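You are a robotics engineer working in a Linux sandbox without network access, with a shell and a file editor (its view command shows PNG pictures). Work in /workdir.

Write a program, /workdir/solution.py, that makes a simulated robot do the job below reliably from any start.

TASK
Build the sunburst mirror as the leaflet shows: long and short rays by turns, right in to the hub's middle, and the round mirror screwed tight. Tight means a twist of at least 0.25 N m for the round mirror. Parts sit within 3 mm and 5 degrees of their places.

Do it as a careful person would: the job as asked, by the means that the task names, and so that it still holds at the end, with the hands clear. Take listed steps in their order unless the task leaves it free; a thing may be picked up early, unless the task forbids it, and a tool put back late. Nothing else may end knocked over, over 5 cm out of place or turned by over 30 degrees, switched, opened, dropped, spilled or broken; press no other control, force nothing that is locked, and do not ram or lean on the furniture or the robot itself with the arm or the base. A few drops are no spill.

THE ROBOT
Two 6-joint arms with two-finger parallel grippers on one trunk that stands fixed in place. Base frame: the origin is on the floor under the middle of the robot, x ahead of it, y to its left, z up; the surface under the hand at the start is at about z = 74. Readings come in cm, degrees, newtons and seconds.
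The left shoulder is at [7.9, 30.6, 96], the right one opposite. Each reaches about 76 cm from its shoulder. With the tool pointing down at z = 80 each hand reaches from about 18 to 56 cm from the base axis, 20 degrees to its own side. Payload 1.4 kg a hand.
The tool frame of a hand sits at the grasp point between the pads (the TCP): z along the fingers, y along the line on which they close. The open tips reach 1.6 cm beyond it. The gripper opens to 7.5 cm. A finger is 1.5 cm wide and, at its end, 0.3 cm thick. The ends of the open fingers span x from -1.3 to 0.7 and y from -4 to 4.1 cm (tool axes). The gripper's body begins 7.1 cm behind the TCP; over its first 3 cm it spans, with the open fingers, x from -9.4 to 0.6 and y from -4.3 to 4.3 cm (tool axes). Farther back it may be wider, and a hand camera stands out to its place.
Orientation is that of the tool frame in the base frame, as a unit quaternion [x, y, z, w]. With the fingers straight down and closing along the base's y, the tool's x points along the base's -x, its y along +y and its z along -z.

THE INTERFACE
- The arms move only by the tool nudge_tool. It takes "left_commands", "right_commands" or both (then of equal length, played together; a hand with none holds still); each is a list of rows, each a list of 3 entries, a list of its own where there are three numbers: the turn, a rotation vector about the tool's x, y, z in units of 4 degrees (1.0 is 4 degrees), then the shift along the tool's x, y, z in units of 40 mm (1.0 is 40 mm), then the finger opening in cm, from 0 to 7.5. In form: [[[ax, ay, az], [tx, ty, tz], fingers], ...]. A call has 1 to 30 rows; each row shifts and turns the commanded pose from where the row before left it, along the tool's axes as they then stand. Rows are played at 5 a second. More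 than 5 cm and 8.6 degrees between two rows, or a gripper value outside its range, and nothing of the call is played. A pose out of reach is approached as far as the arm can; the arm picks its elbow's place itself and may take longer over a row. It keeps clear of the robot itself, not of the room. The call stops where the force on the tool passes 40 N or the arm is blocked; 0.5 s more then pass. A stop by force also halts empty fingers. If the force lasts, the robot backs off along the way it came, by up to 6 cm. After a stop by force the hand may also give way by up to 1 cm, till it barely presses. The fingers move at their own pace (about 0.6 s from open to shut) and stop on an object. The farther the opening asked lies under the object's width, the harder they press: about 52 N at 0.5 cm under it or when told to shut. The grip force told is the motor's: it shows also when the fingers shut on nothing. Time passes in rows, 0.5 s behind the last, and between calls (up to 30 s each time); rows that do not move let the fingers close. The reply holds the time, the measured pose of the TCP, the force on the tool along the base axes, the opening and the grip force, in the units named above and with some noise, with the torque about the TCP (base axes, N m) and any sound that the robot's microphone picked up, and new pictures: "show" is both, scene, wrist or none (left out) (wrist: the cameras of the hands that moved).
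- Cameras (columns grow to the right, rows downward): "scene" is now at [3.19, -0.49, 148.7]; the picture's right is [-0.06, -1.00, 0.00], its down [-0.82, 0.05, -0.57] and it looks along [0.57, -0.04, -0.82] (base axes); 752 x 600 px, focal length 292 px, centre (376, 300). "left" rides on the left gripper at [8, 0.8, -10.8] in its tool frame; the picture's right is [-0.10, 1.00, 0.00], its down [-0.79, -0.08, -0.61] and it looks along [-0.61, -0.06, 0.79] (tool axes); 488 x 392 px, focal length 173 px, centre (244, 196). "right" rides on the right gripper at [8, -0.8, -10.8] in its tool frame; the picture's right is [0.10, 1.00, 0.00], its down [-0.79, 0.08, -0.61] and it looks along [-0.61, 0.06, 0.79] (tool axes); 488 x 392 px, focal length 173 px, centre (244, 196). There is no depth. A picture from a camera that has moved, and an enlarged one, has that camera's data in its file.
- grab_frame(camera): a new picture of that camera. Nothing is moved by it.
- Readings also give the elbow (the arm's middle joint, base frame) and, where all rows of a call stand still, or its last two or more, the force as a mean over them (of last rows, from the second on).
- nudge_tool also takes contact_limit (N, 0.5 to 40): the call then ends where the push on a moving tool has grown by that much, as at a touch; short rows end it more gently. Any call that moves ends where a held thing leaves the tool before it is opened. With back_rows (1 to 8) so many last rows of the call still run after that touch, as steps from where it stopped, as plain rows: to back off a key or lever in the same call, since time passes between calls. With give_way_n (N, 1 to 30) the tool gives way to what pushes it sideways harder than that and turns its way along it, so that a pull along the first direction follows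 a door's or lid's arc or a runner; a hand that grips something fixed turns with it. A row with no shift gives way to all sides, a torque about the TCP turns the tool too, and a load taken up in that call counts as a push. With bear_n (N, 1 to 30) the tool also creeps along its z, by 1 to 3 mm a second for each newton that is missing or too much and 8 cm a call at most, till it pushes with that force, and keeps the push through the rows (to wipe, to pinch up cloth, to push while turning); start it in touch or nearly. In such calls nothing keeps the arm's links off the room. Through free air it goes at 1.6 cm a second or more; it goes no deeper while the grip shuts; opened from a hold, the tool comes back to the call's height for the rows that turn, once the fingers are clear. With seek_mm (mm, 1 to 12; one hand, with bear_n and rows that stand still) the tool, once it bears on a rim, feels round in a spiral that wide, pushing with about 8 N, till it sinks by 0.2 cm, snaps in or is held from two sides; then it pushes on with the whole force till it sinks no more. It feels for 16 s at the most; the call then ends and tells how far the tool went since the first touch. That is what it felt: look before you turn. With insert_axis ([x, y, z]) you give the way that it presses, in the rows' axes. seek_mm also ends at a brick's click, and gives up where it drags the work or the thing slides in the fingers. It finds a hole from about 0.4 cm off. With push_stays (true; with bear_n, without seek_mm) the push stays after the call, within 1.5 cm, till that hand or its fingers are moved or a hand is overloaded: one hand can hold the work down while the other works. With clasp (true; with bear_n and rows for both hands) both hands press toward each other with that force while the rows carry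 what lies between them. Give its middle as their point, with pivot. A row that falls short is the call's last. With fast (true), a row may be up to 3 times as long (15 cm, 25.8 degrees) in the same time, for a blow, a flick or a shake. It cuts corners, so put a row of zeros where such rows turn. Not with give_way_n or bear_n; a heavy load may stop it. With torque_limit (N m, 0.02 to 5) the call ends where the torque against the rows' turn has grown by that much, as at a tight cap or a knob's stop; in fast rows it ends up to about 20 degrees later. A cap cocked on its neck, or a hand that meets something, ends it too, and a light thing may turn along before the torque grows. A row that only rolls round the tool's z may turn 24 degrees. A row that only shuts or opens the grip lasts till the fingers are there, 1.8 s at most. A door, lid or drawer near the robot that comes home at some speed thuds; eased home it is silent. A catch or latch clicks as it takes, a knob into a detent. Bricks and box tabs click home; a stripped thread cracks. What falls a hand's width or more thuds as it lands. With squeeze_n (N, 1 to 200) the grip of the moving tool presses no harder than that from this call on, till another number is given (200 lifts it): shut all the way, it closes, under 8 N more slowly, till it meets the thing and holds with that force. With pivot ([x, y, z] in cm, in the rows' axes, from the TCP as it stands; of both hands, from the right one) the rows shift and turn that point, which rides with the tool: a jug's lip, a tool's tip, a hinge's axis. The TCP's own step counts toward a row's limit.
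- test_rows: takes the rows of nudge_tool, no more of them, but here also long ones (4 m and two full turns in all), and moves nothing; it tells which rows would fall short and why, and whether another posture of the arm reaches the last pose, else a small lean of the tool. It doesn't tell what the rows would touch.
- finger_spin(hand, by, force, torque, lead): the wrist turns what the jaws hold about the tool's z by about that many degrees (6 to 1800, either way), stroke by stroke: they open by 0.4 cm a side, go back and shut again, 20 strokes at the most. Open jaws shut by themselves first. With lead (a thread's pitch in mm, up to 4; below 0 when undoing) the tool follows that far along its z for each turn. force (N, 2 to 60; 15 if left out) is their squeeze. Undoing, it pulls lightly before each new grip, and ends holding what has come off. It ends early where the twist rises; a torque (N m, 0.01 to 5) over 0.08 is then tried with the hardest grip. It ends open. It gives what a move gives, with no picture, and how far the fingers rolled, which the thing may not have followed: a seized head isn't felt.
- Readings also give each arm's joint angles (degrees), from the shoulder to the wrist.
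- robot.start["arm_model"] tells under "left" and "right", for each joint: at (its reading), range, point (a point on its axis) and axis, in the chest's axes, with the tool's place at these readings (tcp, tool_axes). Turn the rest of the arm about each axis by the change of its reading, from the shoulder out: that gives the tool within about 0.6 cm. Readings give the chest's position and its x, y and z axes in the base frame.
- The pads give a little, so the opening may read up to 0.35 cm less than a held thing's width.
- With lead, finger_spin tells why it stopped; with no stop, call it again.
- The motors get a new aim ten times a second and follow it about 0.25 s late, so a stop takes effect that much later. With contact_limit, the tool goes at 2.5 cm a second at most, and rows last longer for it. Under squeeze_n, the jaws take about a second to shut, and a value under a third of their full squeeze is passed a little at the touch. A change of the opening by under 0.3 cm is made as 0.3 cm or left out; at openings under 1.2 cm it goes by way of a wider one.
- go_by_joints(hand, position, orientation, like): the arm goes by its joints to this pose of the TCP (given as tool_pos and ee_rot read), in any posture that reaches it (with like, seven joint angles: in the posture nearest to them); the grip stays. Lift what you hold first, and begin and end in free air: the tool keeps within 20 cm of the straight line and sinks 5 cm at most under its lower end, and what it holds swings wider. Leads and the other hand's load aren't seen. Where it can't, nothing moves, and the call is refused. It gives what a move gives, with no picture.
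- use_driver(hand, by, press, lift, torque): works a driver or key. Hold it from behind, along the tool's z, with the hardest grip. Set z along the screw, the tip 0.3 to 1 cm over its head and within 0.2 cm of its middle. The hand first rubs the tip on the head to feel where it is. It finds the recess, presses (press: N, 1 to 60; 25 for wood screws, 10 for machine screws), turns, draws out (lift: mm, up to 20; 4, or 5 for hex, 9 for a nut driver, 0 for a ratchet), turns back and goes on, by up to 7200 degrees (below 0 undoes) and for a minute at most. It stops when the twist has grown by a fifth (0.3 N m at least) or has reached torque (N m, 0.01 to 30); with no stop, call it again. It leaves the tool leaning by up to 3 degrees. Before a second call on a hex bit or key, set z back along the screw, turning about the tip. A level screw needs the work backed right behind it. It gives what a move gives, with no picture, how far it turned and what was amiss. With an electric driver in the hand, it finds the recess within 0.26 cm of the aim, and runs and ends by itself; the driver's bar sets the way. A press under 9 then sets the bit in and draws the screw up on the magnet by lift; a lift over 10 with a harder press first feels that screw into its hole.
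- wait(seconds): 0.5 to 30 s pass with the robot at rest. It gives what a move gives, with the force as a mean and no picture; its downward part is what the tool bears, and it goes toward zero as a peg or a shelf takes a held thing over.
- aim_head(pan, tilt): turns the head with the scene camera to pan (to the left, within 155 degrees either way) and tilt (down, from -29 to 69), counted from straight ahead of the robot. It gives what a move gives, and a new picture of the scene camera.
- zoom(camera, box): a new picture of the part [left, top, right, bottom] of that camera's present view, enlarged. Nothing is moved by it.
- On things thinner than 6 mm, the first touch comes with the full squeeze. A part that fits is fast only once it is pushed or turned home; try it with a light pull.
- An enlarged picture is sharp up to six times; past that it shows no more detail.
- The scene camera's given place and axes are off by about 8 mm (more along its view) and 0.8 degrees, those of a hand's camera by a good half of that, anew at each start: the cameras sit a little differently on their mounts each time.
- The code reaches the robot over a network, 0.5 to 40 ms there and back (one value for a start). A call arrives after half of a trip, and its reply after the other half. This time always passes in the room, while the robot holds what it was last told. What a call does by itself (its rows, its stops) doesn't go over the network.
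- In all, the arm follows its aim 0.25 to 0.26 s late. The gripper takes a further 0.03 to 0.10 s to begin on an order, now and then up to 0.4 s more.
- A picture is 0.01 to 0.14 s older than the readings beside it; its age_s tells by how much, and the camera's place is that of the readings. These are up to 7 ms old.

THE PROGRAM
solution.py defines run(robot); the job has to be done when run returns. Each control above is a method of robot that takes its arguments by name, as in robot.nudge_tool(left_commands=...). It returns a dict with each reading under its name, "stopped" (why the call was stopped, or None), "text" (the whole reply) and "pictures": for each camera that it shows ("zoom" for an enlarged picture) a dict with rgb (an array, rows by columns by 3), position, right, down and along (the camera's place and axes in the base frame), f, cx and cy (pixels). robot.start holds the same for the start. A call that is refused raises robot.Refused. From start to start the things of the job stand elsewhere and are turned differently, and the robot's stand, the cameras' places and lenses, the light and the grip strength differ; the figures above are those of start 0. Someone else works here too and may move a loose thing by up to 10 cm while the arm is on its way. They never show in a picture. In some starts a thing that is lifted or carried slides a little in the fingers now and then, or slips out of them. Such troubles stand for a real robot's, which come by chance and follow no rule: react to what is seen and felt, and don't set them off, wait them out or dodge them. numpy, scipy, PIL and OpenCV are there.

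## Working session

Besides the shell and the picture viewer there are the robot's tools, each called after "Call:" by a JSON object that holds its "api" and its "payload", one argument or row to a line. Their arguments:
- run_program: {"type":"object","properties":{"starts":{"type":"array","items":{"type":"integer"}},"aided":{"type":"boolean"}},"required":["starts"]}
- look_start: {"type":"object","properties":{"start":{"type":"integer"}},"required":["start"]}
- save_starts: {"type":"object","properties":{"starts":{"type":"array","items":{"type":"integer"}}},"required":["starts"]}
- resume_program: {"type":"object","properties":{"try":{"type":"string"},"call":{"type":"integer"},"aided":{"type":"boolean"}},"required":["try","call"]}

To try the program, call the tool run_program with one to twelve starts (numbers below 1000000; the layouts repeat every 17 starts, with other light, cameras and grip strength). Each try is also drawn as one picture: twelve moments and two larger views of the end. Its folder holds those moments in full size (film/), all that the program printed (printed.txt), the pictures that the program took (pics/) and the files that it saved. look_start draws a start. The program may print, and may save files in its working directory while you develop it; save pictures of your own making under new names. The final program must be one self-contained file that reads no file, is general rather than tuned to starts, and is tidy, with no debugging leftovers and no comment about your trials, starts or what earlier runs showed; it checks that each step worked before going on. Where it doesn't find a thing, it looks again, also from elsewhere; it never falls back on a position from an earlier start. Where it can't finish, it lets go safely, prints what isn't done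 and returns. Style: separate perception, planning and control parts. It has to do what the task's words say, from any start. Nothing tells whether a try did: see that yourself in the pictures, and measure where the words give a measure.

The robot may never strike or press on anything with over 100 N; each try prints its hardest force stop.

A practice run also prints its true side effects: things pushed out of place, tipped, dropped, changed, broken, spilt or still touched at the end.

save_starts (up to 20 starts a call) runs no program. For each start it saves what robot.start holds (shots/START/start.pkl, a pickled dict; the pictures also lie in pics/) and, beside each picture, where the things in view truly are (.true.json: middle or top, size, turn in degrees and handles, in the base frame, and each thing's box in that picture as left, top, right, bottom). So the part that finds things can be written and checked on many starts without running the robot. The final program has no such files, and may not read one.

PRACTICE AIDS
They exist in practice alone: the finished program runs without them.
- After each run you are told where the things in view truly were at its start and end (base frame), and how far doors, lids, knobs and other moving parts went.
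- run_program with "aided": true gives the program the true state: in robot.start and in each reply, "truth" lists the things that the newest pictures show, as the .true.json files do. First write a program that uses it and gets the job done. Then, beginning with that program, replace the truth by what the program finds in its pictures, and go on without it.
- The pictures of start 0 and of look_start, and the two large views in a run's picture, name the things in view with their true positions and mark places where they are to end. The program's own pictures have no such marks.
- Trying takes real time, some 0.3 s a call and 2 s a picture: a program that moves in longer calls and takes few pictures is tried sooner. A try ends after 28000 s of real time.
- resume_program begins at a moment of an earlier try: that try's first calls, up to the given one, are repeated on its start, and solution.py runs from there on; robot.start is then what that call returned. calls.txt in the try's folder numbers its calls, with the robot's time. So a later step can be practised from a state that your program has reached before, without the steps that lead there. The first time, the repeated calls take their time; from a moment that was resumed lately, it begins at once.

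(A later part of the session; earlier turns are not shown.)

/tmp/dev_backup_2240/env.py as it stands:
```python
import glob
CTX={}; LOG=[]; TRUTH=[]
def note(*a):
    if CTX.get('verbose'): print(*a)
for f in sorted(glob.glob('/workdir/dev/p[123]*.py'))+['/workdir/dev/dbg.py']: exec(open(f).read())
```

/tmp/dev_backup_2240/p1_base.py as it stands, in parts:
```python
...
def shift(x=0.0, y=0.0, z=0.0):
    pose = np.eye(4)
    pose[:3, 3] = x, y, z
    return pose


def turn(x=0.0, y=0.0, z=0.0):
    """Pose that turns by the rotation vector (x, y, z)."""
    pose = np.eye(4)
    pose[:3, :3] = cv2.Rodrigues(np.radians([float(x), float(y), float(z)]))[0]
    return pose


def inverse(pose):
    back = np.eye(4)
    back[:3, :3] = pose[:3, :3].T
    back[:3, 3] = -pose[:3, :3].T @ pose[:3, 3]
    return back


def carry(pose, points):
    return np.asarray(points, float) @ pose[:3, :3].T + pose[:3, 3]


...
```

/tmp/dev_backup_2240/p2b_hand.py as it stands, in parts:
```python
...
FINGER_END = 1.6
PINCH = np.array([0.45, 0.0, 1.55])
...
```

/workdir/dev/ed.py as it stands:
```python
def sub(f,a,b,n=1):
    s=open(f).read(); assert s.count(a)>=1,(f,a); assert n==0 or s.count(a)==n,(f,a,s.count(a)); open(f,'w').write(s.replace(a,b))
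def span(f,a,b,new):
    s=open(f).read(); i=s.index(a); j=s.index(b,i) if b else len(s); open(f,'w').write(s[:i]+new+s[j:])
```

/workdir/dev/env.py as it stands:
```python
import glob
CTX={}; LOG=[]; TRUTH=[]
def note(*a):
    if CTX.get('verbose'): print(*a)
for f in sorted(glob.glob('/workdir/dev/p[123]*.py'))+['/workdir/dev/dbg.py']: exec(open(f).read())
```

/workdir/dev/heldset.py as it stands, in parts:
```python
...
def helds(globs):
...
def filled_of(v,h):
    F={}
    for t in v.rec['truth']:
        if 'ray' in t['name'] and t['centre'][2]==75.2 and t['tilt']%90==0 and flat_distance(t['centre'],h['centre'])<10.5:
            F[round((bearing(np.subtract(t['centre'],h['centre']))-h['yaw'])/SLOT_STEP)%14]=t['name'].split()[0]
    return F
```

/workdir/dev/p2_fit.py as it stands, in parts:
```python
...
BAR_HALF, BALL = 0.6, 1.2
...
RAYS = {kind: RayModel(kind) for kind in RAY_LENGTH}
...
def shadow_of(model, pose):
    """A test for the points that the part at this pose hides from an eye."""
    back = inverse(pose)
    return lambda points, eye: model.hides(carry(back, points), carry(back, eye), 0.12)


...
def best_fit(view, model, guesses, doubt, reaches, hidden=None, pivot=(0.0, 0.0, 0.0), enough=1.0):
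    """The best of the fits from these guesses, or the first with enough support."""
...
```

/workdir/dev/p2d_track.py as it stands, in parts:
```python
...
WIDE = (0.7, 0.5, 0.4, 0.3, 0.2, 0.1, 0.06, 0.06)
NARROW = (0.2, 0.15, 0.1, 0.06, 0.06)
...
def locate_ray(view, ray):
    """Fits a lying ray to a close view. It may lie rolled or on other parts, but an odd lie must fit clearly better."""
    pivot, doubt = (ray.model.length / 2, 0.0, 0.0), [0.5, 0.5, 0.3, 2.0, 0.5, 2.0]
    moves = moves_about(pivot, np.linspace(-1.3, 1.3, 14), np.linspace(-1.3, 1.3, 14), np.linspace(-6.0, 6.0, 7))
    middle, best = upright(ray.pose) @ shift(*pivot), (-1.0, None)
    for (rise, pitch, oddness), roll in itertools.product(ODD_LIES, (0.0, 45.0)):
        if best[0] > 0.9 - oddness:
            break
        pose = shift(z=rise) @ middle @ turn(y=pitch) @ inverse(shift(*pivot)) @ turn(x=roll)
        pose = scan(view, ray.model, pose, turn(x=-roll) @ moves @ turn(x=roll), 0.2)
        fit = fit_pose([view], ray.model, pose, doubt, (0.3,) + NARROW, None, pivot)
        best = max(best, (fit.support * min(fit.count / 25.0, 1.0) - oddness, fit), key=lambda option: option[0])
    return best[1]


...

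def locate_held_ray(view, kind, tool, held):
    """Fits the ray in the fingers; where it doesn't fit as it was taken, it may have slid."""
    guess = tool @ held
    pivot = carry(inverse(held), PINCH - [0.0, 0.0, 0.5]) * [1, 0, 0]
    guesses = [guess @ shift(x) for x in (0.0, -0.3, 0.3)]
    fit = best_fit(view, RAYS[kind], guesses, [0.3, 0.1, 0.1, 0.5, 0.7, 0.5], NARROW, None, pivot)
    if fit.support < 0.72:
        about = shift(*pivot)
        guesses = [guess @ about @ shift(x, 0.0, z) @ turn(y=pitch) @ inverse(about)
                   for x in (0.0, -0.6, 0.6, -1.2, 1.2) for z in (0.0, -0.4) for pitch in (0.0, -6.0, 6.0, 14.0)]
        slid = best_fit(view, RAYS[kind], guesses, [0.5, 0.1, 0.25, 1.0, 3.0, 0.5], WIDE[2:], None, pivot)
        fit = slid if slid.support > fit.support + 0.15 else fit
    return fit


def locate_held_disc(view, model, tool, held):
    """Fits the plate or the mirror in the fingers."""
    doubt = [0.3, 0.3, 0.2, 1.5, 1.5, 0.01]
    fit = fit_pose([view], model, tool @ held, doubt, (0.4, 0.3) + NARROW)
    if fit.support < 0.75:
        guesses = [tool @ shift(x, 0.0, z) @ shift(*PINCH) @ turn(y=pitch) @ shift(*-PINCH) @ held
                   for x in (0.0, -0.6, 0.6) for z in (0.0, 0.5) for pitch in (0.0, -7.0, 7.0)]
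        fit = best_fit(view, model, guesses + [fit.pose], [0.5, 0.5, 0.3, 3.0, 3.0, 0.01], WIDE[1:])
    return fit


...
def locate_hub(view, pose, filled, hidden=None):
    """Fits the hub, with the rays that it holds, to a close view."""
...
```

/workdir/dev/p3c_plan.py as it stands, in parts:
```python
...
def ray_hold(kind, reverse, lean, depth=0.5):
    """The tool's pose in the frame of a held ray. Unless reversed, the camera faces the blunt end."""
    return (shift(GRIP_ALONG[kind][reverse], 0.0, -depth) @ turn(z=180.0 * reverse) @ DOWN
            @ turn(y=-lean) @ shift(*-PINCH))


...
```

```bash
cd /workdir/dev; python - <<'E'
from ed import *
f='p2d_track.py'
sub(f,"[0.5, 0.5, 0.3, 2.0, 0.5, 2.0]","[0.5, 0.5, 0.4, 2.0, 1.2, 2.0]")
span(f,'def locate_held_ray(','def locate_held_disc(','''def locate_held_ray(view, kind, tool, held):
    """Fits the ray in the fingers; where it doesn't fit as it was taken, it may have slid or tipped."""
    pivot = carry(inverse(held), PINCH - [0.0, 0.0, 0.5]) * [1, 0, 0]

    def slid(alongs, rises, pitches):
        return [tool @ held @ shift(*pivot + [x, 0.0, z]) @ turn(y=pitch) @ shift(*-pivot)
                for x, z, pitch in itertools.product(alongs, rises, pitches)]

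    fit = best_fit(view, RAYS[kind], slid((0.0, -0.3, 0.3), [0.0], [0.0]), [0.3, 0.1, 0.12, 0.5, 1.2, 0.5], NARROW, None, pivot)
    if fit.support < 0.85:
        guesses = slid((0.0, -0.6, 0.6, -1.2, 1.2), (0.0, -0.5), (0.0, -7.0, 7.0, 15.0))
        other = best_fit(view, RAYS[kind], guesses, [0.5, 0.1, 0.3, 1.0, 4.0, 0.5], WIDE[2:], None, pivot)
        gripped = carry(inverse(tool) @ other.pose, pivot)[2] < FINGER_END + BAR_HALF
        fit = other if gripped and other.support > fit.support + 0.1 else fit
    return fit


''')
E
cat > t44.py <<'E'
exec(open('/workdir/dev/heldset.py').read())
import pickle,os
if not os.path.exists('/tmp/held.pkl'):
  D=[]
  for name,v,st,k,h,t,rs,hs in helds(['036_*','031_start[03]']):
    if hs<.75 or st[3]!=0 or k>3: continue
    M=RAYS[st[0]]; H=shift(*h['centre'][:2],74)@turn(z=h['yaw']); F=filled_of(v,h); held=inverse(ray_hold(*st[:3]))
    hub=locate_hub(v,H,F,shadow_of(M,v.rec['tool']@held))
    if hub.support>.78: D.append((name,st,k,t,hub.pose,h))
  pickle.dump(D,open('/tmp/held.pkl','wb'))
R={}
for name,st,k,t,hub,h in pickle.load(open('/tmp/held.pkl','rb')):
    v=rv_('03*_'+name.split(':')[0],int(name.split(':')[1])); M=RAYS[st[0]]; held=inverse(ray_hold(*st[:3]))
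    if 'tool' not in v.rec or not any(q['centre']==t['centre'] for q in v.rec['truth']): continue
    f=locate_held_ray(v,st[0],v.rec['tool'],held); P=inverse(hub)@f.pose
    dz=carry(P,[M.length/2,0,0])[2]+74-t['centre'][2]; tl=min(t['tilt']%90,90-t['tilt']%90); dp=abs(math.degrees(math.asin(P[2,0])))-tl
    R.setdefault(st[:2],[]).append([dz,dp,f.support])
    if abs(dz)>.45 or abs(dp)>3.2: print(name,st,k,'dz %.2f dp %.1f tilt %d sup %.2f'%(dz,dp,tl,f.support))
for k,r in R.items(): r=np.array(r); m=np.median(r,0); print(k,len(r),'med',m,'mad',1.48*np.median(abs(r-m),0),'sup10',np.percentile(r[:,2],10).round(2))
E
time python t44.py
```

```text
start2:54 ('long', True, 0.0, 0.0) 1 dz -0.11 dp -13.0 tilt 25 sup 0.98
start2:61 ('long', True, 0.0, 0.0) 1 dz -0.11 dp -7.7 tilt 20 sup 0.97
start2:128 ('short', True, -10.0, 0.0) 1 dz -0.13 dp -4.1 tilt 27 sup 0.91
start4:182 ('short', True, 0.0, 0.0) 1 dz 0.07 dp -5.0 tilt 10 sup 0.90
start4:470 ('long', True, -10.0, 0.0) 1 dz 0.05 dp -5.3 tilt 20 sup 0.90
start4:471 ('long', True, -10.0, 0.0) 2 dz 0.12 dp -4.2 tilt 6 sup 0.94
start4:472 ('long', True, -10.0, 0.0) 3 dz 0.18 dp -4.8 tilt 6 sup 0.90
start5:140 ('short', False, -10.0, 0.0) 1 dz -0.36 dp -3.6 tilt 4 sup 0.94
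start5:142 ('short', False, -10.0, 0.0) 3 dz -0.43 dp -3.3 tilt 4 sup 0.88
start5:166 ('short', False, 15.0, 0.0) 1 dz -0.02 dp -3.7 tilt 5 sup 0.98
start5:167 ('short', False, 15.0, 0.0) 2 dz 0.02 dp -3.3 tilt 5 sup 1.00
start6:62 ('long', False, 0.0, 0.0) 1 dz -0.64 dp -2.7 tilt 4 sup 0.87
start6:63 ('long', False, 0.0, 0.0) 2 dz -0.54 dp -3.3 tilt 4 sup 0.89
start6:64 ('long', False, 0.0, 0.0) 3 dz -0.60 dp -3.3 tilt 4 sup 0.87
start6:79 ('long', False, 0.0, 0.0) 1 dz -0.81 dp 2.0 tilt 4 sup 0.87
start6:81 ('long', False, 0.0, 0.0) 3 dz -0.19 dp -4.0 tilt 8 sup 0.83
start6:89 ('long', False, 0.0, 0.0) 3 dz -0.64 dp 1.2 tilt 3 sup 0.98
start6:127 ('long', True, 0.0, 0.0) 2 dz -0.59 dp -0.3 tilt 4 sup 0.94
start6:151 ('long', True, 0.0, 0.0) 1 dz -0.39 dp 3.8 tilt 3 sup 0.96
start6:213 ('short', True, 0.0, 0.0) 1 dz 0.14 dp -3.5 tilt 9 sup 0.91
start6:301 ('long', False, 15.0, 0.0) 1 dz -0.57 dp 2.0 tilt 0 sup 0.95
start6:307 ('long', True, 0.0, 0.0) 1 dz -0.05 dp -5.7 tilt 15 sup 0.99
start0:121 ('short', True, 0.0, 0.0) 1 dz 0.28 dp -5.0 tilt 6 sup 0.92
start3:107 ('long', False, 0.0, 0.0) 2 dz -0.50 dp 0.4 tilt 3 sup 0.97
start3:116 ('short', False, 0.0, 0.0) 1 dz -0.46 dp 0.9 tilt 0 sup 0.98
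start3:117 ('short', False, 0.0, 0.0) 2 dz -0.48 dp -0.6 tilt 1 sup 0.98
start3:140 ('short', True, 0.0, 0.0) 1 dz 0.06 dp -4.4 tilt 10 sup 0.81
start3:165 ('short', True, 8.0, 0.0) 1 dz -0.19 dp -7.5 tilt 8 sup 0.82
start3:176 ('short', False, -10.0, 0.0) 1 dz 0.13 dp -4.7 tilt 5 sup 0.85
start3:177 ('short', False, -10.0, 0.0) 2 dz 0.12 dp -4.9 tilt 5 sup 1.00
start3:178 ('short', False, -10.0, 0.0) 3 dz 0.12 dp -4.7 tilt 5 sup 0.94
('long', False) 87 med [-0.11 -0.63  0.95] mad [0.22 0.97 0.06] sup10 0.86
('long', True) 47 med [-0.08 -0.43  0.98] mad [0.13 0.77 0.02] sup10 0.9
('short', False) 57 med [ 0.02 -0.63  0.96] mad [0.13 1.07 0.03] sup10 0.9
('short', True) 33 med [ 0.07 -0.6   0.87] mad [0.15 1.78 0.06] sup10 0.78
real	2m11.750s
user	2m8.856s
sys	0m0.374s
```

```bash
cd /workdir; ls; cd dev; wc -l p*.py; cat build.sh; cat ed.py
```

```text
__pycache__
dev
pics
runs
shots
solution.py
start0
   111 p1_base.py
   375 p2_fit.py
    87 p2b_hand.py
   146 p2c_bench.py
   139 p2d_track.py
   215 p2e_survey.py
   121 p3_kin.py
    86 p3b_calib.py
   345 p3c_plan.py
   233 p4_ctl.py
   161 p5_job.py
   139 p5b_look.py
   358 p6_work.py
    81 p7_main.py
    20 plot.py
  2617 total
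#!/bin/bash
# [CP=run/cp_name] build.sh [tail.py]  -> dev solution
cd /workdir/dev; cat p1_base.py x_dbg.py $(ls p[2-9]*.py) "$@" > ../solution.py
[ -n "$CP" ] && python -c "
import base64;print('CP=%r'%base64.b64encode(open('/workdir/runs/$CP.pkl','rb').read()).decode())" >> ../solution.py
python -m py_compile ../solution.py
def sub(f,a,b,n=1):
    s=open(f).read(); assert s.count(a)>=1,(f,a); assert n==0 or s.count(a)==n,(f,a,s.count(a)); open(f,'w').write(s.replace(a,b))
def span(f,a,b,new):
    s=open(f).read(); i=s.index(a); j=s.index(b,i) if b else len(s); open(f,'w').write(s[:i]+new+s[j:])
```

```bash
cd /workdir/dev; cat p6_work.py
```

```text
# ---------------------------------------------------------------------------
# Control: the steps of the job
# ---------------------------------------------------------------------------

SLOT_DEPTH = TOOTH_TOP - SLOT_FLOOR
ENTRY = SLOT_DEPTH - 0.1
WIDEST_GAP = 0.15
SNUG, TIGHT = 0.2, 0.55


class Step:
    def __init__(self, hands):
        self.hands, self.bench, self.planner = hands, hands.bench, hands.planner


class HubStep(Step):
    """Draws the hub by its stud to where the rays have room."""

    def run(self):
        hub, plan = self.bench.hub, self.planner.drag()
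        if plan is None:
            raise Blocked("the hub's stud is out of reach")
        side, first, last = plan
        arm = self.hands.take_arm(side)
        arm.opening = 3.0
        self.hands.travel(arm, shift(z=3.5) @ first)
        fit = locate_hub(arm.look(outline_points(hub, 1.5)), hub.pose, self.bench.filled)
        error = place_of(fit.pose) - place_of(hub.pose)
        note("drag", side, tilt_of(first), error, fit.support, fit.count)  #dbg
        if fit.support < 0.55 or norm(error) > 1.8:
            raise Lost("the hub isn't where it was seen")
        first, last = shift(*error) @ first, shift(z=error[2]) @ last
        arm.glide(first, 1.0)
        arm.settle(first @ shift(*STUD_GRIP), shift(*STUD_GRIP))
        arm.grip(0.0)
        if not 0.35 < arm.width < 1.1:
            raise Lost("the fingers missed the hub's stud")
        lead = np.zeros(3)
        for _ in range(4):
            arm.glide(shift(*lead) @ last, 1.0, STUD_GRIP)
            short = (carry(last, STUD_GRIP) - carry(arm.pose, STUD_GRIP)) * [1, 1, 0]
            note("  short", arm.width, short)  #dbg
            if not 0.3 < norm(short) < 3.0:
                break
            lead += short
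        self.hands.release(arm, 2.2)
        hub.pose = shift(*self.planner.spot) @ turn(z=yaw_of(hub.pose))


class CheckStep(Step):
    """Looks closely at the rays in their slots, and pushes in those that stand off the hub's middle."""

    def run(self):
        for _ in range(4):
            gaps = self.measure(list(self.bench.filled))
            wide = [slot for slot, gap in gaps.items() if gap > WIDEST_GAP]
            note("GAPS", np.array([gaps[slot] for slot in sorted(gaps)]), wide); report()  #dbg
            for slot in wide:
                self.push_in(slot, gaps[slot])
            if not wide:
                return

    def sight(self, arm, slots, blind=False):
        """A picture of the hub with the rays in these slots, and the hub's pose in it."""
        bench = self.bench
        rays = [Part(bench.filled[slot], bench.hub.pose @ slot_pose(slot)) for slot in slots]
        view = arm.look(np.concatenate([outline_points(part, 0.8) for part in [bench.hub] + rays]))
        fit = (follow_hub if blind else locate_hub)(view, bench.hub.pose, bench.filled, shadows_of(bench.stacked))
        note("   check", twist(inverse(bench.hub.pose) @ fit.pose), fit.support, fit.count)  #dbg
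        if fit.support < 0.55 or fit.count < 25:
            raise Lost("the hub isn't where it was")
        bench.move_hub(on_table(fit.pose))
        return view, fit.pose

    def measure(self, slots):
        """The gaps of the rays in these slots, seen from as many sides as that takes."""
        bench, gaps = self.bench, {}
        arm = self.hands.active
        for roll in (arm.joints[5], -100.0, 100.0, 50.0, 0.0, -50.0):
            wanted = [slot for slot in slots if gaps.get(slot) is None]
            if not wanted:
                break
            self.hands.face(arm, np.mean([place_of(bench.hub.pose @ slot_pose(slot)) for slot in wanted], 0), roll)
            view, seat = self.sight(arm, wanted)
            gaps.update({slot: gap_in_slot(view, seat, slot, bench.filled[slot], bench.stacked) for slot in wanted})
        if None in gaps.values():
            bench.filled = {slot: kind for slot, kind in bench.filled.items() if gaps.get(slot, 0.0) is not None}
            raise Lost("a ray isn't in its slot")
        return gaps

    def push_in(self, slot, gap):
        choice = self.planner.push_hold(slot)
        if choice is None:
            return
        side, hold = choice
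        arm, place = self.hands.take_arm(side), slot_pose(slot) @ shift(gap)
        arm.opening, local = 2.4, inverse(hold) @ shift(4.5)
        self.hands.travel(arm, self.bench.hub.pose @ place @ hold @ shift(z=-3.0))
        pose = self.sight(arm, [slot], hold[0, 0] > 0)[1] @ place @ hold
        arm.glide(pose, 0.8)
        arm.settle(pose @ local, local, [0.15, 0.04, 0.15, 1.5, 1.5, 0.8])
        arm.grip(0.0)
        before = arm.pose  #dbg
        if arm.width > GRIP_WIDTHS["long"][0]:
            arm.settle(arm.pose @ local @ shift(-gap - 0.04), local, [0.04, 0.06, 0.1, 1.5, 1.5, 0.8], 5)
        note("  PUSH", slot, gap, side, hold[0, 0] > 0, arm.width, twist(inverse(before @ local) @ arm.pose @ local))  #dbg
        self.hands.release(arm, 1.1)


class RayStep(Step):
    """Puts the rays of one kind into their slots."""

    def run(self, kind):
        for _ in range(2 * SLOTS):
            rays = self.bench.loose_of(kind)
            if not rays:
                return
            choice = self.planner.next_ray(kind)
            if choice is None:
                self.hands.move_aside(rays)
                continue
            ray, grasp, slot = choice
            note("SLOT", slot, kind, bearing(carry(self.bench.hub.pose @ slot_pose(slot), [1, 0, 0]) - place_of(self.bench.hub.pose)))  #dbg
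            arm = self.hands.pick(ray, grasp)
            if arm.width > SQUARE_GRIP:
                self.hands.lay_down(arm)
                continue
            self.planner.tried.append((grasp.style, slot))
            self.insert(arm, slot)
            CheckStep(self.hands).measure([slot])
            report()  #dbg

    def sight(self, arm, seat, slot, held, blind):
        """Finds the held ray and the hub in one picture, and gives the hub's pose."""
        load = self.hands.load
        self.hands.check_load(arm)
        near = carry(seat @ turn(z=slot * SLOT_STEP), ring(7.5 if blind else 6.0, 1.0, 8) + [1.5, 0.0, 0.0])
        view = arm.look(np.concatenate([near, outline_points(Part(load.kind, arm.pose @ held), 0.8)]))
        ray = locate_held_ray(view, load.kind, arm.pose, held)
        hub = (follow_hub if blind else locate_hub)(view, seat, self.bench.filled, shadow_of(load.model, ray.pose))
        note("   held", twist(inverse(held) @ inverse(arm.pose) @ ray.pose), ray.support, ray.count, "hub", twist(inverse(seat) @ hub.pose), hub.support, hub.count)  #dbg
        if hub.support < (0.65 if blind else 0.55) or hub.count < 15 or ray.support < 0.5:
            raise Lost("the hub or the held ray isn't seen")
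        load.pose = inverse(arm.pose) @ ray.pose
        return hub.pose

    def insert(self, arm, slot):
        """Lines the ray up over its slot, lowers it short of the middle, then pushes it in."""
        load, hub = self.hands.load, self.bench.hub
        held, seat, blind = load.pose, hub.pose, load.pose[0, 0] > 0

        def goal(gap, rise):
            return seat @ slot_pose(slot) @ shift(gap, 0.0, rise) @ inverse(load.pose)

        if blind:
            self.hands.face(arm, place_of(seat), arm.solve(goal(0.0, 0.0))[5])
        else:
            self.hands.travel(arm, goal(0.45, SLOT_DEPTH + 1.5))
        seat = self.sight(arm, seat, slot, held, False)
        held, hub.pose = load.pose, on_table(seat)
        if blind:
            self.hands.travel(arm, goal(0.45, SLOT_DEPTH + 1.5))
        for _ in range(12):
            place, end = seat @ slot_pose(slot), carry(load.pose, [1.2, 0.0, 0.0])
            off = twist(inverse(place) @ arm.pose @ load.pose)
            if off[2] < SLOT_DEPTH - 0.35:
                break
            if not arm.reaches(goal(0.5, ENTRY), -1.0) or abs(load.pose[2, 1] * load.pose[2, 2]) > 0.2:
                raise Blocked("a ray has slid too far in the fingers")
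            slant = arm.arc(end) @ place[:3, :3]
            slant /= slant[2]
            entry = off[:3] - slant * (off[2] - ENTRY)
            note("     off", off, entry)  #dbg
            if off[2] < ENTRY + 0.6 and abs(entry[1] + 1.3 * sind(off[5])) < 0.08 and abs(off[5]) < 1.5 and 0.25 < entry[0] < 0.8:
                arm.dip(off[2] - 0.15, end)
            else:
                pose = shift(*place[:3, :3] @ slant * 0.3) @ goal(0.5, ENTRY)
                if off[2] > ENTRY + 0.9:
                    arm.glide(shift(z=0.1) @ pose, 0.8)
                arm.settle(pose @ load.pose @ shift(1.2), load.pose @ shift(1.2), [0.15, 0.04, 0.12, 1.2, 1.0, 0.7])
            seat = self.sight(arm, seat, slot, held, blind)
        else:
            raise Blocked("a ray won't go into its slot")
        for beyond in (0.3, 0.45):
            note("     in", off)  #dbg
            arm.glide(goal(-beyond, 0.1), 0.3)
            off = twist(inverse(seat @ slot_pose(slot)) @ arm.pose @ load.pose)
            if off[0] < 0.22:
                break
        note("     end", off)  #dbg
        self.bench.filled[slot] = load.kind
        self.hands.release(arm, 1.1)


class DiscStep(Step):
    """What the plate and the mirror share: both go over the stud."""

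    def take(self, kind):
        CheckStep(self.hands).run()
        part = self.bench.loose_of(kind)[0]
        grasps = self.planner.disc_grasps(part, self.bench.hub.pose @ shift(z=STUD_TOP))
        if not grasps:
            raise Blocked(f"the {NAMES[kind]} lies where it can't be taken")
        return self.hands.pick(part, grasps[0])

    def sight(self, arm, seat, held, blind):
        """Finds the held part and the hub in one picture, and gives the hub's pose."""
        load = self.hands.load
        self.hands.check_load(arm)
        view = arm.look(np.concatenate([carry(seat, ring(11.0, 1.8, 12)), outline_points(Part(load.kind, arm.pose @ held), 0.8)]))
        disc = locate_held_disc(view, load.model, arm.pose, held)
        covers = [Part(load.kind, disc.pose)] + [Part("plate", seat @ shift(z=PLATE_SEAT))] * len(self.bench.stacked)
        hub = (follow_hub if blind else locate_hub)(view, seat, self.bench.filled, shadows_of(covers))
        note("   held", twist(inverse(held) @ inverse(arm.pose) @ disc.pose), disc.support, disc.count, "hub", twist(inverse(seat) @ hub.pose), hub.support, hub.count)  #dbg
        if hub.support < 0.5 or hub.count < 15 or disc.support < 0.5:
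            raise Lost(f"the hub or the held {NAMES[load.kind]} isn't seen")
        load.pose = inverse(arm.pose) @ disc.pose
        return hub.pose

    def goal(self, seat, yaw, height):
        """The tool's pose that has the held part at this height over the hub."""
        return seat @ shift(z=height) @ turn(z=yaw - yaw_of(seat)) @ inverse(self.hands.load.pose)

    def thread(self, arm, yaw):
        """Lines the held part up over the stud and lowers it till the stud is in its hole."""
        load, seat = self.hands.load, self.bench.hub.pose
        self.hands.travel(arm, self.goal(seat, yaw, STUD_TOP + 1.5))
        seat = self.sight(arm, seat, load.pose, False)
        held = load.pose
        for _ in range(12):
            end = place_of(load.pose)
            off = carry(inverse(seat) @ arm.pose, end) - [0.0, 0.0, STUD_TOP]
            slant = arm.arc(end) @ seat[:3, :3]
            slant /= slant[2]
            entry = off - slant * (off[2] + 0.1)
            note("     off", off, entry, tilt_of(inverse(seat) @ arm.pose @ load.pose))  #dbg
            if off[2] < -0.25:
                return seat
            if not arm.reaches(self.goal(seat, yaw, STUD_TOP), -1.0):
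                raise Blocked(f"the {NAMES[load.kind]} has slid too far in the fingers")
            if off[2] < 0.5 and norm(entry[:2]) < 0.1:
                arm.dip(off[2] + 0.5, end)
            else:
                pose = shift(*seat[:3, :3] @ slant * 0.35) @ self.goal(seat, yaw, STUD_TOP - 0.1)
                if off[2] > 0.9:
                    arm.glide(shift(z=0.1) @ pose, 0.8)
                arm.settle(pose @ load.pose, load.pose, [0.05, 0.05, 0.12, 1.0, 1.0, 3.0])
            seat = self.sight(arm, seat, held, True)
        raise Blocked(f"the {NAMES[load.kind]} won't go over the stud")


class PlateStep(DiscStep):
    """Lays the plate over the stud onto the rays."""

    def run(self):
        arm = self.take("plate")
        top = shift(*carry(self.bench.hub.pose, [0.0, 0.0, STUD_TOP]))
        yaw = self.planner.best_yaw(arm.side, top, inverse(self.hands.load.pose), hand_points(arm.width))[1]
        seat = self.thread(arm, yaw)
        arm.glide(self.goal(seat, yaw, PLATE_SEAT + 0.05), 0.3)
        self.bench.stacked = [Part("plate", on_table(seat) @ shift(z=PLATE_SEAT))]
        self.hands.release(arm, 1.5)


class MirrorStep(DiscStep):
    """Sets the mirror on the stud and screws it down, pressing so that the hub stays put."""

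    def run(self):
        arm = self.take("mirror") if self.bench.lacking("mirror") else self.hands.take_arm("left")
        if self.hands.load:
            self.set_on(arm)
        hold, first, last = self.plan_stroke(arm, [mirror_hold(lean) for lean in MIRROR_LEANS])
        if arm.opening < 7.0 or flat_distance(place_of(arm.pose), place_of(self.bench.hub.pose)) > 3.0:
            arm.opening = 7.4
            self.hands.travel(arm, shift(z=3.0) @ self.axis(first) @ hold)
            self.sight_stack(arm)
            arm.glide(self.axis(first) @ hold, 1.0)
        for _ in range(40):
            self.sight_stack(arm)
            self.clasp(arm, hold, first)
            yaw, torque = self.screw(arm, hold, first, last)
            arm.grip(7.4, squeeze_n=200.0)
            if torque > SNUG and self.sight_stack(arm) > MIRROR_SEAT + 0.25:
                self.unscrew(arm, hold, yaw, first)
            elif torque >= TIGHT or torque > TIGHT - 0.15 and yaw < first - 150.0:
                self.bench.tight = True
                return arm.glide(arm.pose @ shift(z=-3.0), 1.5)
            else:
                arm.roam(self.circle(arm, hold, yaw, first))
        raise Blocked("the mirror doesn't get tight")

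    def plan_stroke(self, arm, holds):
        stroke = self.planner.stroke(arm.side, carry(self.bench.hub.pose, [0.0, 0.0, STUD_TOP]), holds)
        if stroke is None:
            raise Blocked("the hand can't turn over the hub")
        return stroke

    def axis(self, yaw):
        return self.bench.stacked[-1].pose @ turn(z=yaw)

    def set_on(self, arm):
        """Sets the held mirror on the stud, gives it a first turn and lets go."""
        _, first, last = self.plan_stroke(arm, [inverse(self.hands.load.pose)])
        seat = self.thread(arm, first)
        hold, self.hands.load = inverse(self.hands.load.pose), None
        self.bench.stacked.append(Part("mirror", shift(*place_of(seat)[:2], (arm.pose @ inverse(hold))[2, 3])))
        arm.follow(self.circle(arm, hold, first, last), 4.0)
        arm.grip(7.4)
        arm.roam(self.circle(arm, hold, last, first))

    def sight_stack(self, arm):
        """Finds the mirror and the hub, and gives how high the mirror stands on the hub."""
        hub, mirror = self.bench.hub, self.bench.stacked[-1]
        view = arm.look(carry(mirror.pose, ring(11.0, 0.0, 12)))
        disc = locate_disc(view, mirror)
        guess = shift(*place_of(disc.pose)[:2], TABLE) @ turn(z=yaw_of(hub.pose))
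        covers = [Part("mirror", disc.pose), Part("plate", guess @ shift(z=PLATE_SEAT))]
        seat = locate_turned_hub(view, guess, self.bench.filled, shadows_of(covers))
        off = twist(inverse(seat.pose) @ disc.pose)
        note("   see", off[:5], disc.support, "hub", twist(seat.pose), seat.support)  #dbg
        if disc.support < 0.55 or seat.support < 0.55 or norm(off[:2]) > 0.45:
            raise Lost("the mirror isn't on the stud")
        self.bench.move_hub(on_table(seat.pose))
        mirror.pose = shift(*place_of(disc.pose))
        return off[2]

    def circle(self, arm, hold, start, end):
        """The joints on the hand's way round the mirror's axis."""
        shares = eased(math.ceil(abs(end - start) / 7.5) + 1)
        return [arm.solve(self.axis(start + share * (end - start)) @ hold) for share in shares]

    def clasp(self, arm, hold, yaw):
        arm.settle(self.axis(yaw), inverse(hold), [0.09, 0.09, 0.15, 1.5, 1.5, 3.0], 5)
        before = twist(inverse(self.axis(yaw) @ hold) @ arm.pose)  #dbg
        arm.grip(0.0, squeeze_n=40.0)
        note("  clasp", before, arm.width)  #dbg
        if arm.width < GRIP_WIDTHS["mirror"][0]:
            raise Lost("the fingers missed the mirror")

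    def screw(self, arm, hold, yaw, last):
        """Turns the clasped mirror on to the last yaw or till it is tight; gives the yaw and the torque reached."""
        torque, trace = 0.0, []
        while yaw > last + 1.0 and torque < TIGHT:
            step, press = (5.0, 16.0) if torque > SNUG else (16.0, 8.0)
            start, yaw = yaw, max(yaw - step, last)
            arm.follow(self.circle(arm, hold, start, yaw), press)
            torque = abs(arm.torque)
            trace.append(arm.torque)  #dbg
        note("  stroke", np.array(trace), self.hands.link.reply[arm.side + "_force"], twist(inverse(self.axis(yaw) @ hold) @ arm.pose))  #dbg
        return yaw, torque

    def unscrew(self, arm, hold, yaw, first):
        """Frees a mirror that jams before it is down."""
        self.clasp(arm, hold, yaw)
        arm.follow(self.circle(arm, hold, yaw, first), 4.0)
        arm.grip(7.4, squeeze_n=200.0)
```

```bash
cd /workdir/dev; cat p5_job.py p7_main.py x_dbg.py
```

```text
# ---------------------------------------------------------------------------
# Control: moves that all steps share
# ---------------------------------------------------------------------------

SQUARE_GRIP = 1.2
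GRIP_WIDTHS = {"long": (0.8, 1.9), "short": (0.8, 1.9), "plate": (0.6, 1.6), "mirror": (5.2, 6.2)}


class Lost(Exception):
    """A part isn't where it was expected."""


class Hands:
    """Both arms, one at work at a time, and the part that is held, with its pose in the tool's frame."""

    def __init__(self, robot):
        self.link = Link(robot)
        CTX['link'] = self.link  #dbg
        self.calibration = Calibration({
            side: inverse(tool_pose(side, read_joints(side, robot.start))) @ camera_pose(robot.start["pictures"][side])
            for side in SIDES})
        self.arms = {side: Arm(self.link, side, self.calibration) for side in SIDES}
        self.bench = Bench()
        self.planner = Planner(self.calibration, self.bench)
        self.active, self.load = None, None

    @staticmethod
    def rest(side):
        return arm_joints(side, shift(14.0, 57.0 * SIDES[side], 100.0) @ turn(z=75.0 * SIDES[side]) @ DOWN)

    def park(self, arm):
        if np.abs(arm.joints - self.rest(arm.side)).max() > 5.0:
            self.go(arm, self.rest(arm.side))

    def take_arm(self, side):
        for other in self.arms.values():
            if other.side != side:
                self.park(other)
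        self.active = self.arms[side]
        return self.active

    def clear(self):
        """Lays down or lets go what is held, and takes both hands out of the way."""
        arm = self.active
        if self.load and arm.width > GRIP_WIDTHS[self.load.kind][0]:
            arm.glide(shift(z=2.5) @ arm.pose, 1.0)
            self.lay_down(arm)
        elif arm and arm.opening == 0.0:
            self.release(arm)
        for arm in self.arms.values():
            self.park(arm)

    def body(self, arm):
        """Points on the hand and on what it holds."""
        held = [carry(self.load.pose, self.load.model.hull)] if self.load else []
        return np.concatenate([hand_points(max(arm.opening, arm.width))] + held)

    def go(self, arm, joints):
        path = self.planner.route(arm.side, arm.joints, joints, self.body(arm))
        if path is None:
            raise Blocked("no free way")
        arm.roam(path)

    def travel(self, arm, pose):
        joints = arm.solve(pose)
        if joint_room(joints) < -8.0:
            raise Blocked("out of reach")
        self.go(arm, joints)

    def face(self, arm, target, roll, distances=(18.0, 22.0, 27.0)):
        """Brings the hand's camera over the target, with about this roll of the wrist."""
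        roll = float(np.clip(roll, -100.0, 100.0))
        for distance, share in itertools.product(distances, (1.0, 0.6, 0.0)):
            pose = self.planner.viewpoint(arm.side, target, self.body(arm), roll * share, distance)
            if pose is not None:
                return self.travel(arm, pose)
        raise Blocked("no place to look from")

    def hover(self, arm, part, grasp):
        """Goes over the part and finds it with the hand's camera; gives the grasp as it suits then."""
        for _ in range(3):
            arm.opening, above = grasp.opening, grasp.pose(part) @ shift(z=-4.0)
            self.travel(arm, above)
            view = arm.look(outline_points(part, 1.8))
            amend_view(view, guess=part.pose, kind=part.kind)  #dbg
            fit = (locate_ray if part.kind in RAYS else locate_disc)(view, part)
            note(part.kind, place_of(part.pose), grasp.style, grasp.sway, grasp.yaw, grasp.opening, grasp.cost, twist(inverse(part.pose) @ fit.pose), fit.support, fit.count, "pitch %.1f" % -math.degrees(math.asin(fit.pose[2, 0])), truth_near(part.kind, fit.pose))  #dbg
            part.exact = fit.support > 0.55 and fit.count >= 25
            if not part.exact:
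                raise Lost(f"a {NAMES[part.kind]} isn't where it was seen")
            part.pose = fit.pose
            grasp = self.planner.grasp_again(part, grasp)
            if grasp is None:
                raise Blocked(f"a {NAMES[part.kind]} can't be taken as planned")
            off = twist(inverse(above) @ grasp.pose(part) @ shift(z=-4.0))
            if norm(off[:3]) < 1.3 and norm(off[3:]) < 12.0:
                return grasp
        raise Lost(f"a {NAMES[part.kind]} doesn't stay where it is seen")

    def pick(self, part, grasp):
        arm = self.take_arm(grasp.side)
        part.tried.append(grasp.style)
        grasp = self.hover(arm, part, grasp)
        arm.opening, pose = grasp.opening, grasp.pose(part)
        arm.glide(pose @ shift(z=-2.5), 1.0)
        arm.glide(pose, 1.0)
        arm.settle(pose @ shift(*PINCH), shift(*PINCH), COARSE * (1.0 if part.kind in RAYS else 0.7))
        arm.grip(0.0)
        note("  width", arm.width, twist(inverse(pose) @ arm.pose), grasp.sway, grasp.opening, grasp.cost)  #dbg
        held = inverse(grasp.hold)
        if part.kind in RAYS:
            slid = twist(grasp.hold @ inverse(arm.pose) @ part.pose)[:3] * [1, 0, 1]
            roll = wrap(roll_of(part.pose) - grasp.sway, 90.0) if arm.width > SQUARE_GRIP else 0.0
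            held = held @ shift(*slid) @ turn(x=roll)
        least, most = GRIP_WIDTHS[part.kind]
        part.exact = False
        if not least < arm.width < most:
            raise Lost(f"the fingers missed a {NAMES[part.kind]}")
        self.bench.loose.remove(part)
        self.load = Part(part.kind, held)
        arm.glide(arm.pose @ shift(z=-2.5), 1.0)
        self.check_load(arm)
        return arm

    def check_load(self, arm):
        if arm.width < GRIP_WIDTHS[self.load.kind][0]:
            raise Lost(f"a {NAMES[self.load.kind]} slipped from the fingers")

    def release(self, arm, spare=1.3):
        """Opens the fingers by so much and draws the hand back along them."""
        arm.grip(min(arm.width + spare, 7.4))
        self.load = None
        arm.glide(arm.pose @ shift(z=-3.0), 1.5)

    def set_down_here(self, arm):
        room = self.planner.relief().clearance(carry(arm.pose, self.body(arm)))
        arm.glide(shift(z=-max(room - 0.2, 0.0)) @ arm.pose, 1.0)
        self.release(arm)

    def lay_down(self, arm):
        """Lays the held part on free ground."""
        kind, place = self.load.kind, self.planner.resting_place(arm.side, self.load)
        if place is None:
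            self.set_down_here(arm)
            raise Blocked(f"no room to lay a {NAMES[kind]} down")
        tool, pose = place
        note("  lay", kind, twist(pose), tilt_of(tool))  #dbg
        self.travel(arm, shift(z=2.5) @ tool)
        self.check_load(arm)
        arm.glide(tool, 0.8)
        self.release(arm, 1.5)
        self.bench.loose.append(Part(kind, pose))

    def move_aside(self, parts):
        """Lays one of these parts where it is out of the way and easy to take."""
        choice = self.planner.easiest_grasp(parts)
        if choice is None:
            raise Blocked(f"a {NAMES[parts[0].kind]} lies where it can't be taken")
        self.lay_down(self.pick(*choice))


# ---------------------------------------------------------------------------
# The job
# ---------------------------------------------------------------------------

MOST_ROUNDS = 45


class Job:
    """Works in rounds: clear the hands, look over the table, then do the step that is due."""

    def __init__(self, robot):
        self.hands = Hands(robot)
        self.bench, self.planner = self.hands.bench, self.hands.planner
        self.lookout = Lookout(self.hands)

    def run(self):
        if self.bench.hub is None:  #dbg
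            self.begin()  #dbg
        for _ in range(MOST_ROUNDS):
            try:
                self.hands.clear()
                checkpoint(self.hands.link.calls, self)  #dbg
                doubtful = self.lookout.survey()
                if doubtful:
                    CheckStep(self.hands).measure(doubtful)
                if self.bench.tight and not self.bench.lacking("mirror"):
                    break
                self.step()
            except (Lost, Blocked) as trouble:
                print(f"Looking again: {trouble}.")
                note("TROUBLE", trouble)  #dbg
        self.finish()

    def begin(self):
        for side, arm in self.hands.arms.items():
            arm.roam(swing_path(side, arm.joints, self.hands.rest(side), 3.3))
        self.lookout.aim_head()

    def step(self):
        hands, bench, kind = self.hands, self.bench, self.bench.next_kind()
        sides = self.lookout.uncalibrated() if not bench.filled else []
        if sides:
            for side in sides:
                self.lookout.calibrate(side)
            return
        if not bench.lacking("mirror"):
            return MirrorStep(hands).run()
        must_move = self.planner.choose_spot() and kind in RAYS
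        in_the_way = [part for part in self.planner.in_the_way(self.planner.spot) if must_move or part.kind != kind]
        if in_the_way and kind in RAYS:
            hands.move_aside(in_the_way)
        elif must_move:
            HubStep(hands).run()
        elif not bench.loose_of(kind):
            raise Lost(f"a {NAMES[kind]} isn't seen")
        elif kind in RAYS:
            RayStep(hands).run(kind)
        else:
            (PlateStep if kind == "plate" else MirrorStep)(hands).run()

    def finish(self):
        """Leaves the hands empty and clear, and tells what isn't done."""
        try:
            self.hands.clear()
        except (Lost, Blocked) as trouble:
            print(f"The hands couldn't be taken clear: {trouble}.")
        left = [f"{self.bench.lacking(kind)} x {NAMES[kind]}" for kind in COUNTS if self.bench.lacking(kind) > 0]
        if left:
            print("Not done, still to go on the hub:", ", ".join(left))
        elif not self.bench.tight:
            print("Not done: the round mirror isn't tight.")
        else:
            print("Done: the sunburst mirror is built and screwed tight.")
        note("END", left, self.bench.tight); report()  #dbg


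def run(robot):
    try:  #dbg
        (restore(robot) or Job(robot)).run()  #dbg
    finally:  #dbg
        keep("log", LOG)  #dbg
import pickle, base64, zlib
np.set_printoptions(precision=2,suppress=True,linewidth=220)
LOG=[]; TRUTH=[]; NOTES=[]; VIEWS=[]; CTX={}
def note(*a):
    l=CTX.get('link'); NOTES.append((f"[{l.calls} {l.reply['time_s']:.0f}s v{len(VIEWS)-1}] " if l else '')+' '.join(f'{x:.2f}' if isinstance(x,float) else str(x) for x in a))
    open('notes.txt','a').write(NOTES[-1]+'\n')
def keep(name,obj): pickle.dump(obj,open(name+'.pkl','wb'))
def keep_view(arm,view,picture):
    d=dict(f=view.f,cx=picture['cx'],cy=picture['cy'],pose=view.pose,truth=list(TRUTH),jpg=cv2.imencode('.png',view.rgb[...,::-1])[1])
    if arm is not None: d.update(side=arm.side,q=arm.joints,tool=arm.pose,w=arm.width)
    view.rec=d; keep(f'v{len(VIEWS):03d}',d); VIEWS.append(1)
def checkpoint(name,obj):
    l=CTX['link']; r,p=l.robot,l.reply; l.robot=l.reply=None; open(f'cp_{name}.pkl','wb').write(zlib.compress(pickle.dumps(obj))); l.robot,l.reply=r,p; note('checkpoint',name)
import sys, types
__name__='sol'; sys.modules['sol']=types.ModuleType('sol'); sys.modules['sol'].__getattr__=lambda n,g=globals(): g[n] if n in g else (_ for _ in ()).throw(AttributeError(n))
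CP=None
def restore(robot):
    if CP is None: return None
    obj,n=pickle.loads(zlib.decompress(base64.b64decode(CP))),0
    link=obj.hands.link; link.robot=robot; link.reply=robot.start; CTX['link']=link; return obj
def report():
    h=[t for t in TRUTH if 'hub' in t['name']]
    if h:
        h=h[0]; R=[(flat_distance(t['centre'],h['centre'])-RAY_LENGTH[t['name'].split()[0]]/2-BOSS_RADIUS,t['centre'][2],t['tilt'],bearing(np.subtract(t['centre'],h['centre']))) for t in TRUTH if 'ray' in t['name'] and flat_distance(t['centre'],h['centre'])<12]
        note('TRUE hub',h['centre'],h['yaw'],'gaps',' '.join(f'{b:.0f}:{a:.2f}'+(f'/{z}/{t}' if (z,t%90)!=(75.2,0) else '') for a,z,t,b in R))
def audit(bench):
    report()

def amend_view(view,**k): view.rec.update(k); keep(f'v{len(VIEWS)-1:03d}',view.rec)
def truth_near(kind,pose):
    T=[t for t in TRUTH if t['name'].startswith(kind) and 'centre' in t]
    if kind not in RAYS or not T: return ''
    m=carry(pose,[RAY_LENGTH[kind]/2,0,0]); t=min(T,key=lambda t:flat_distance(t['centre'],m)); return 'true tilt %d dz %.2f'%(t['tilt'],m[2]-t['centre'][2])
```

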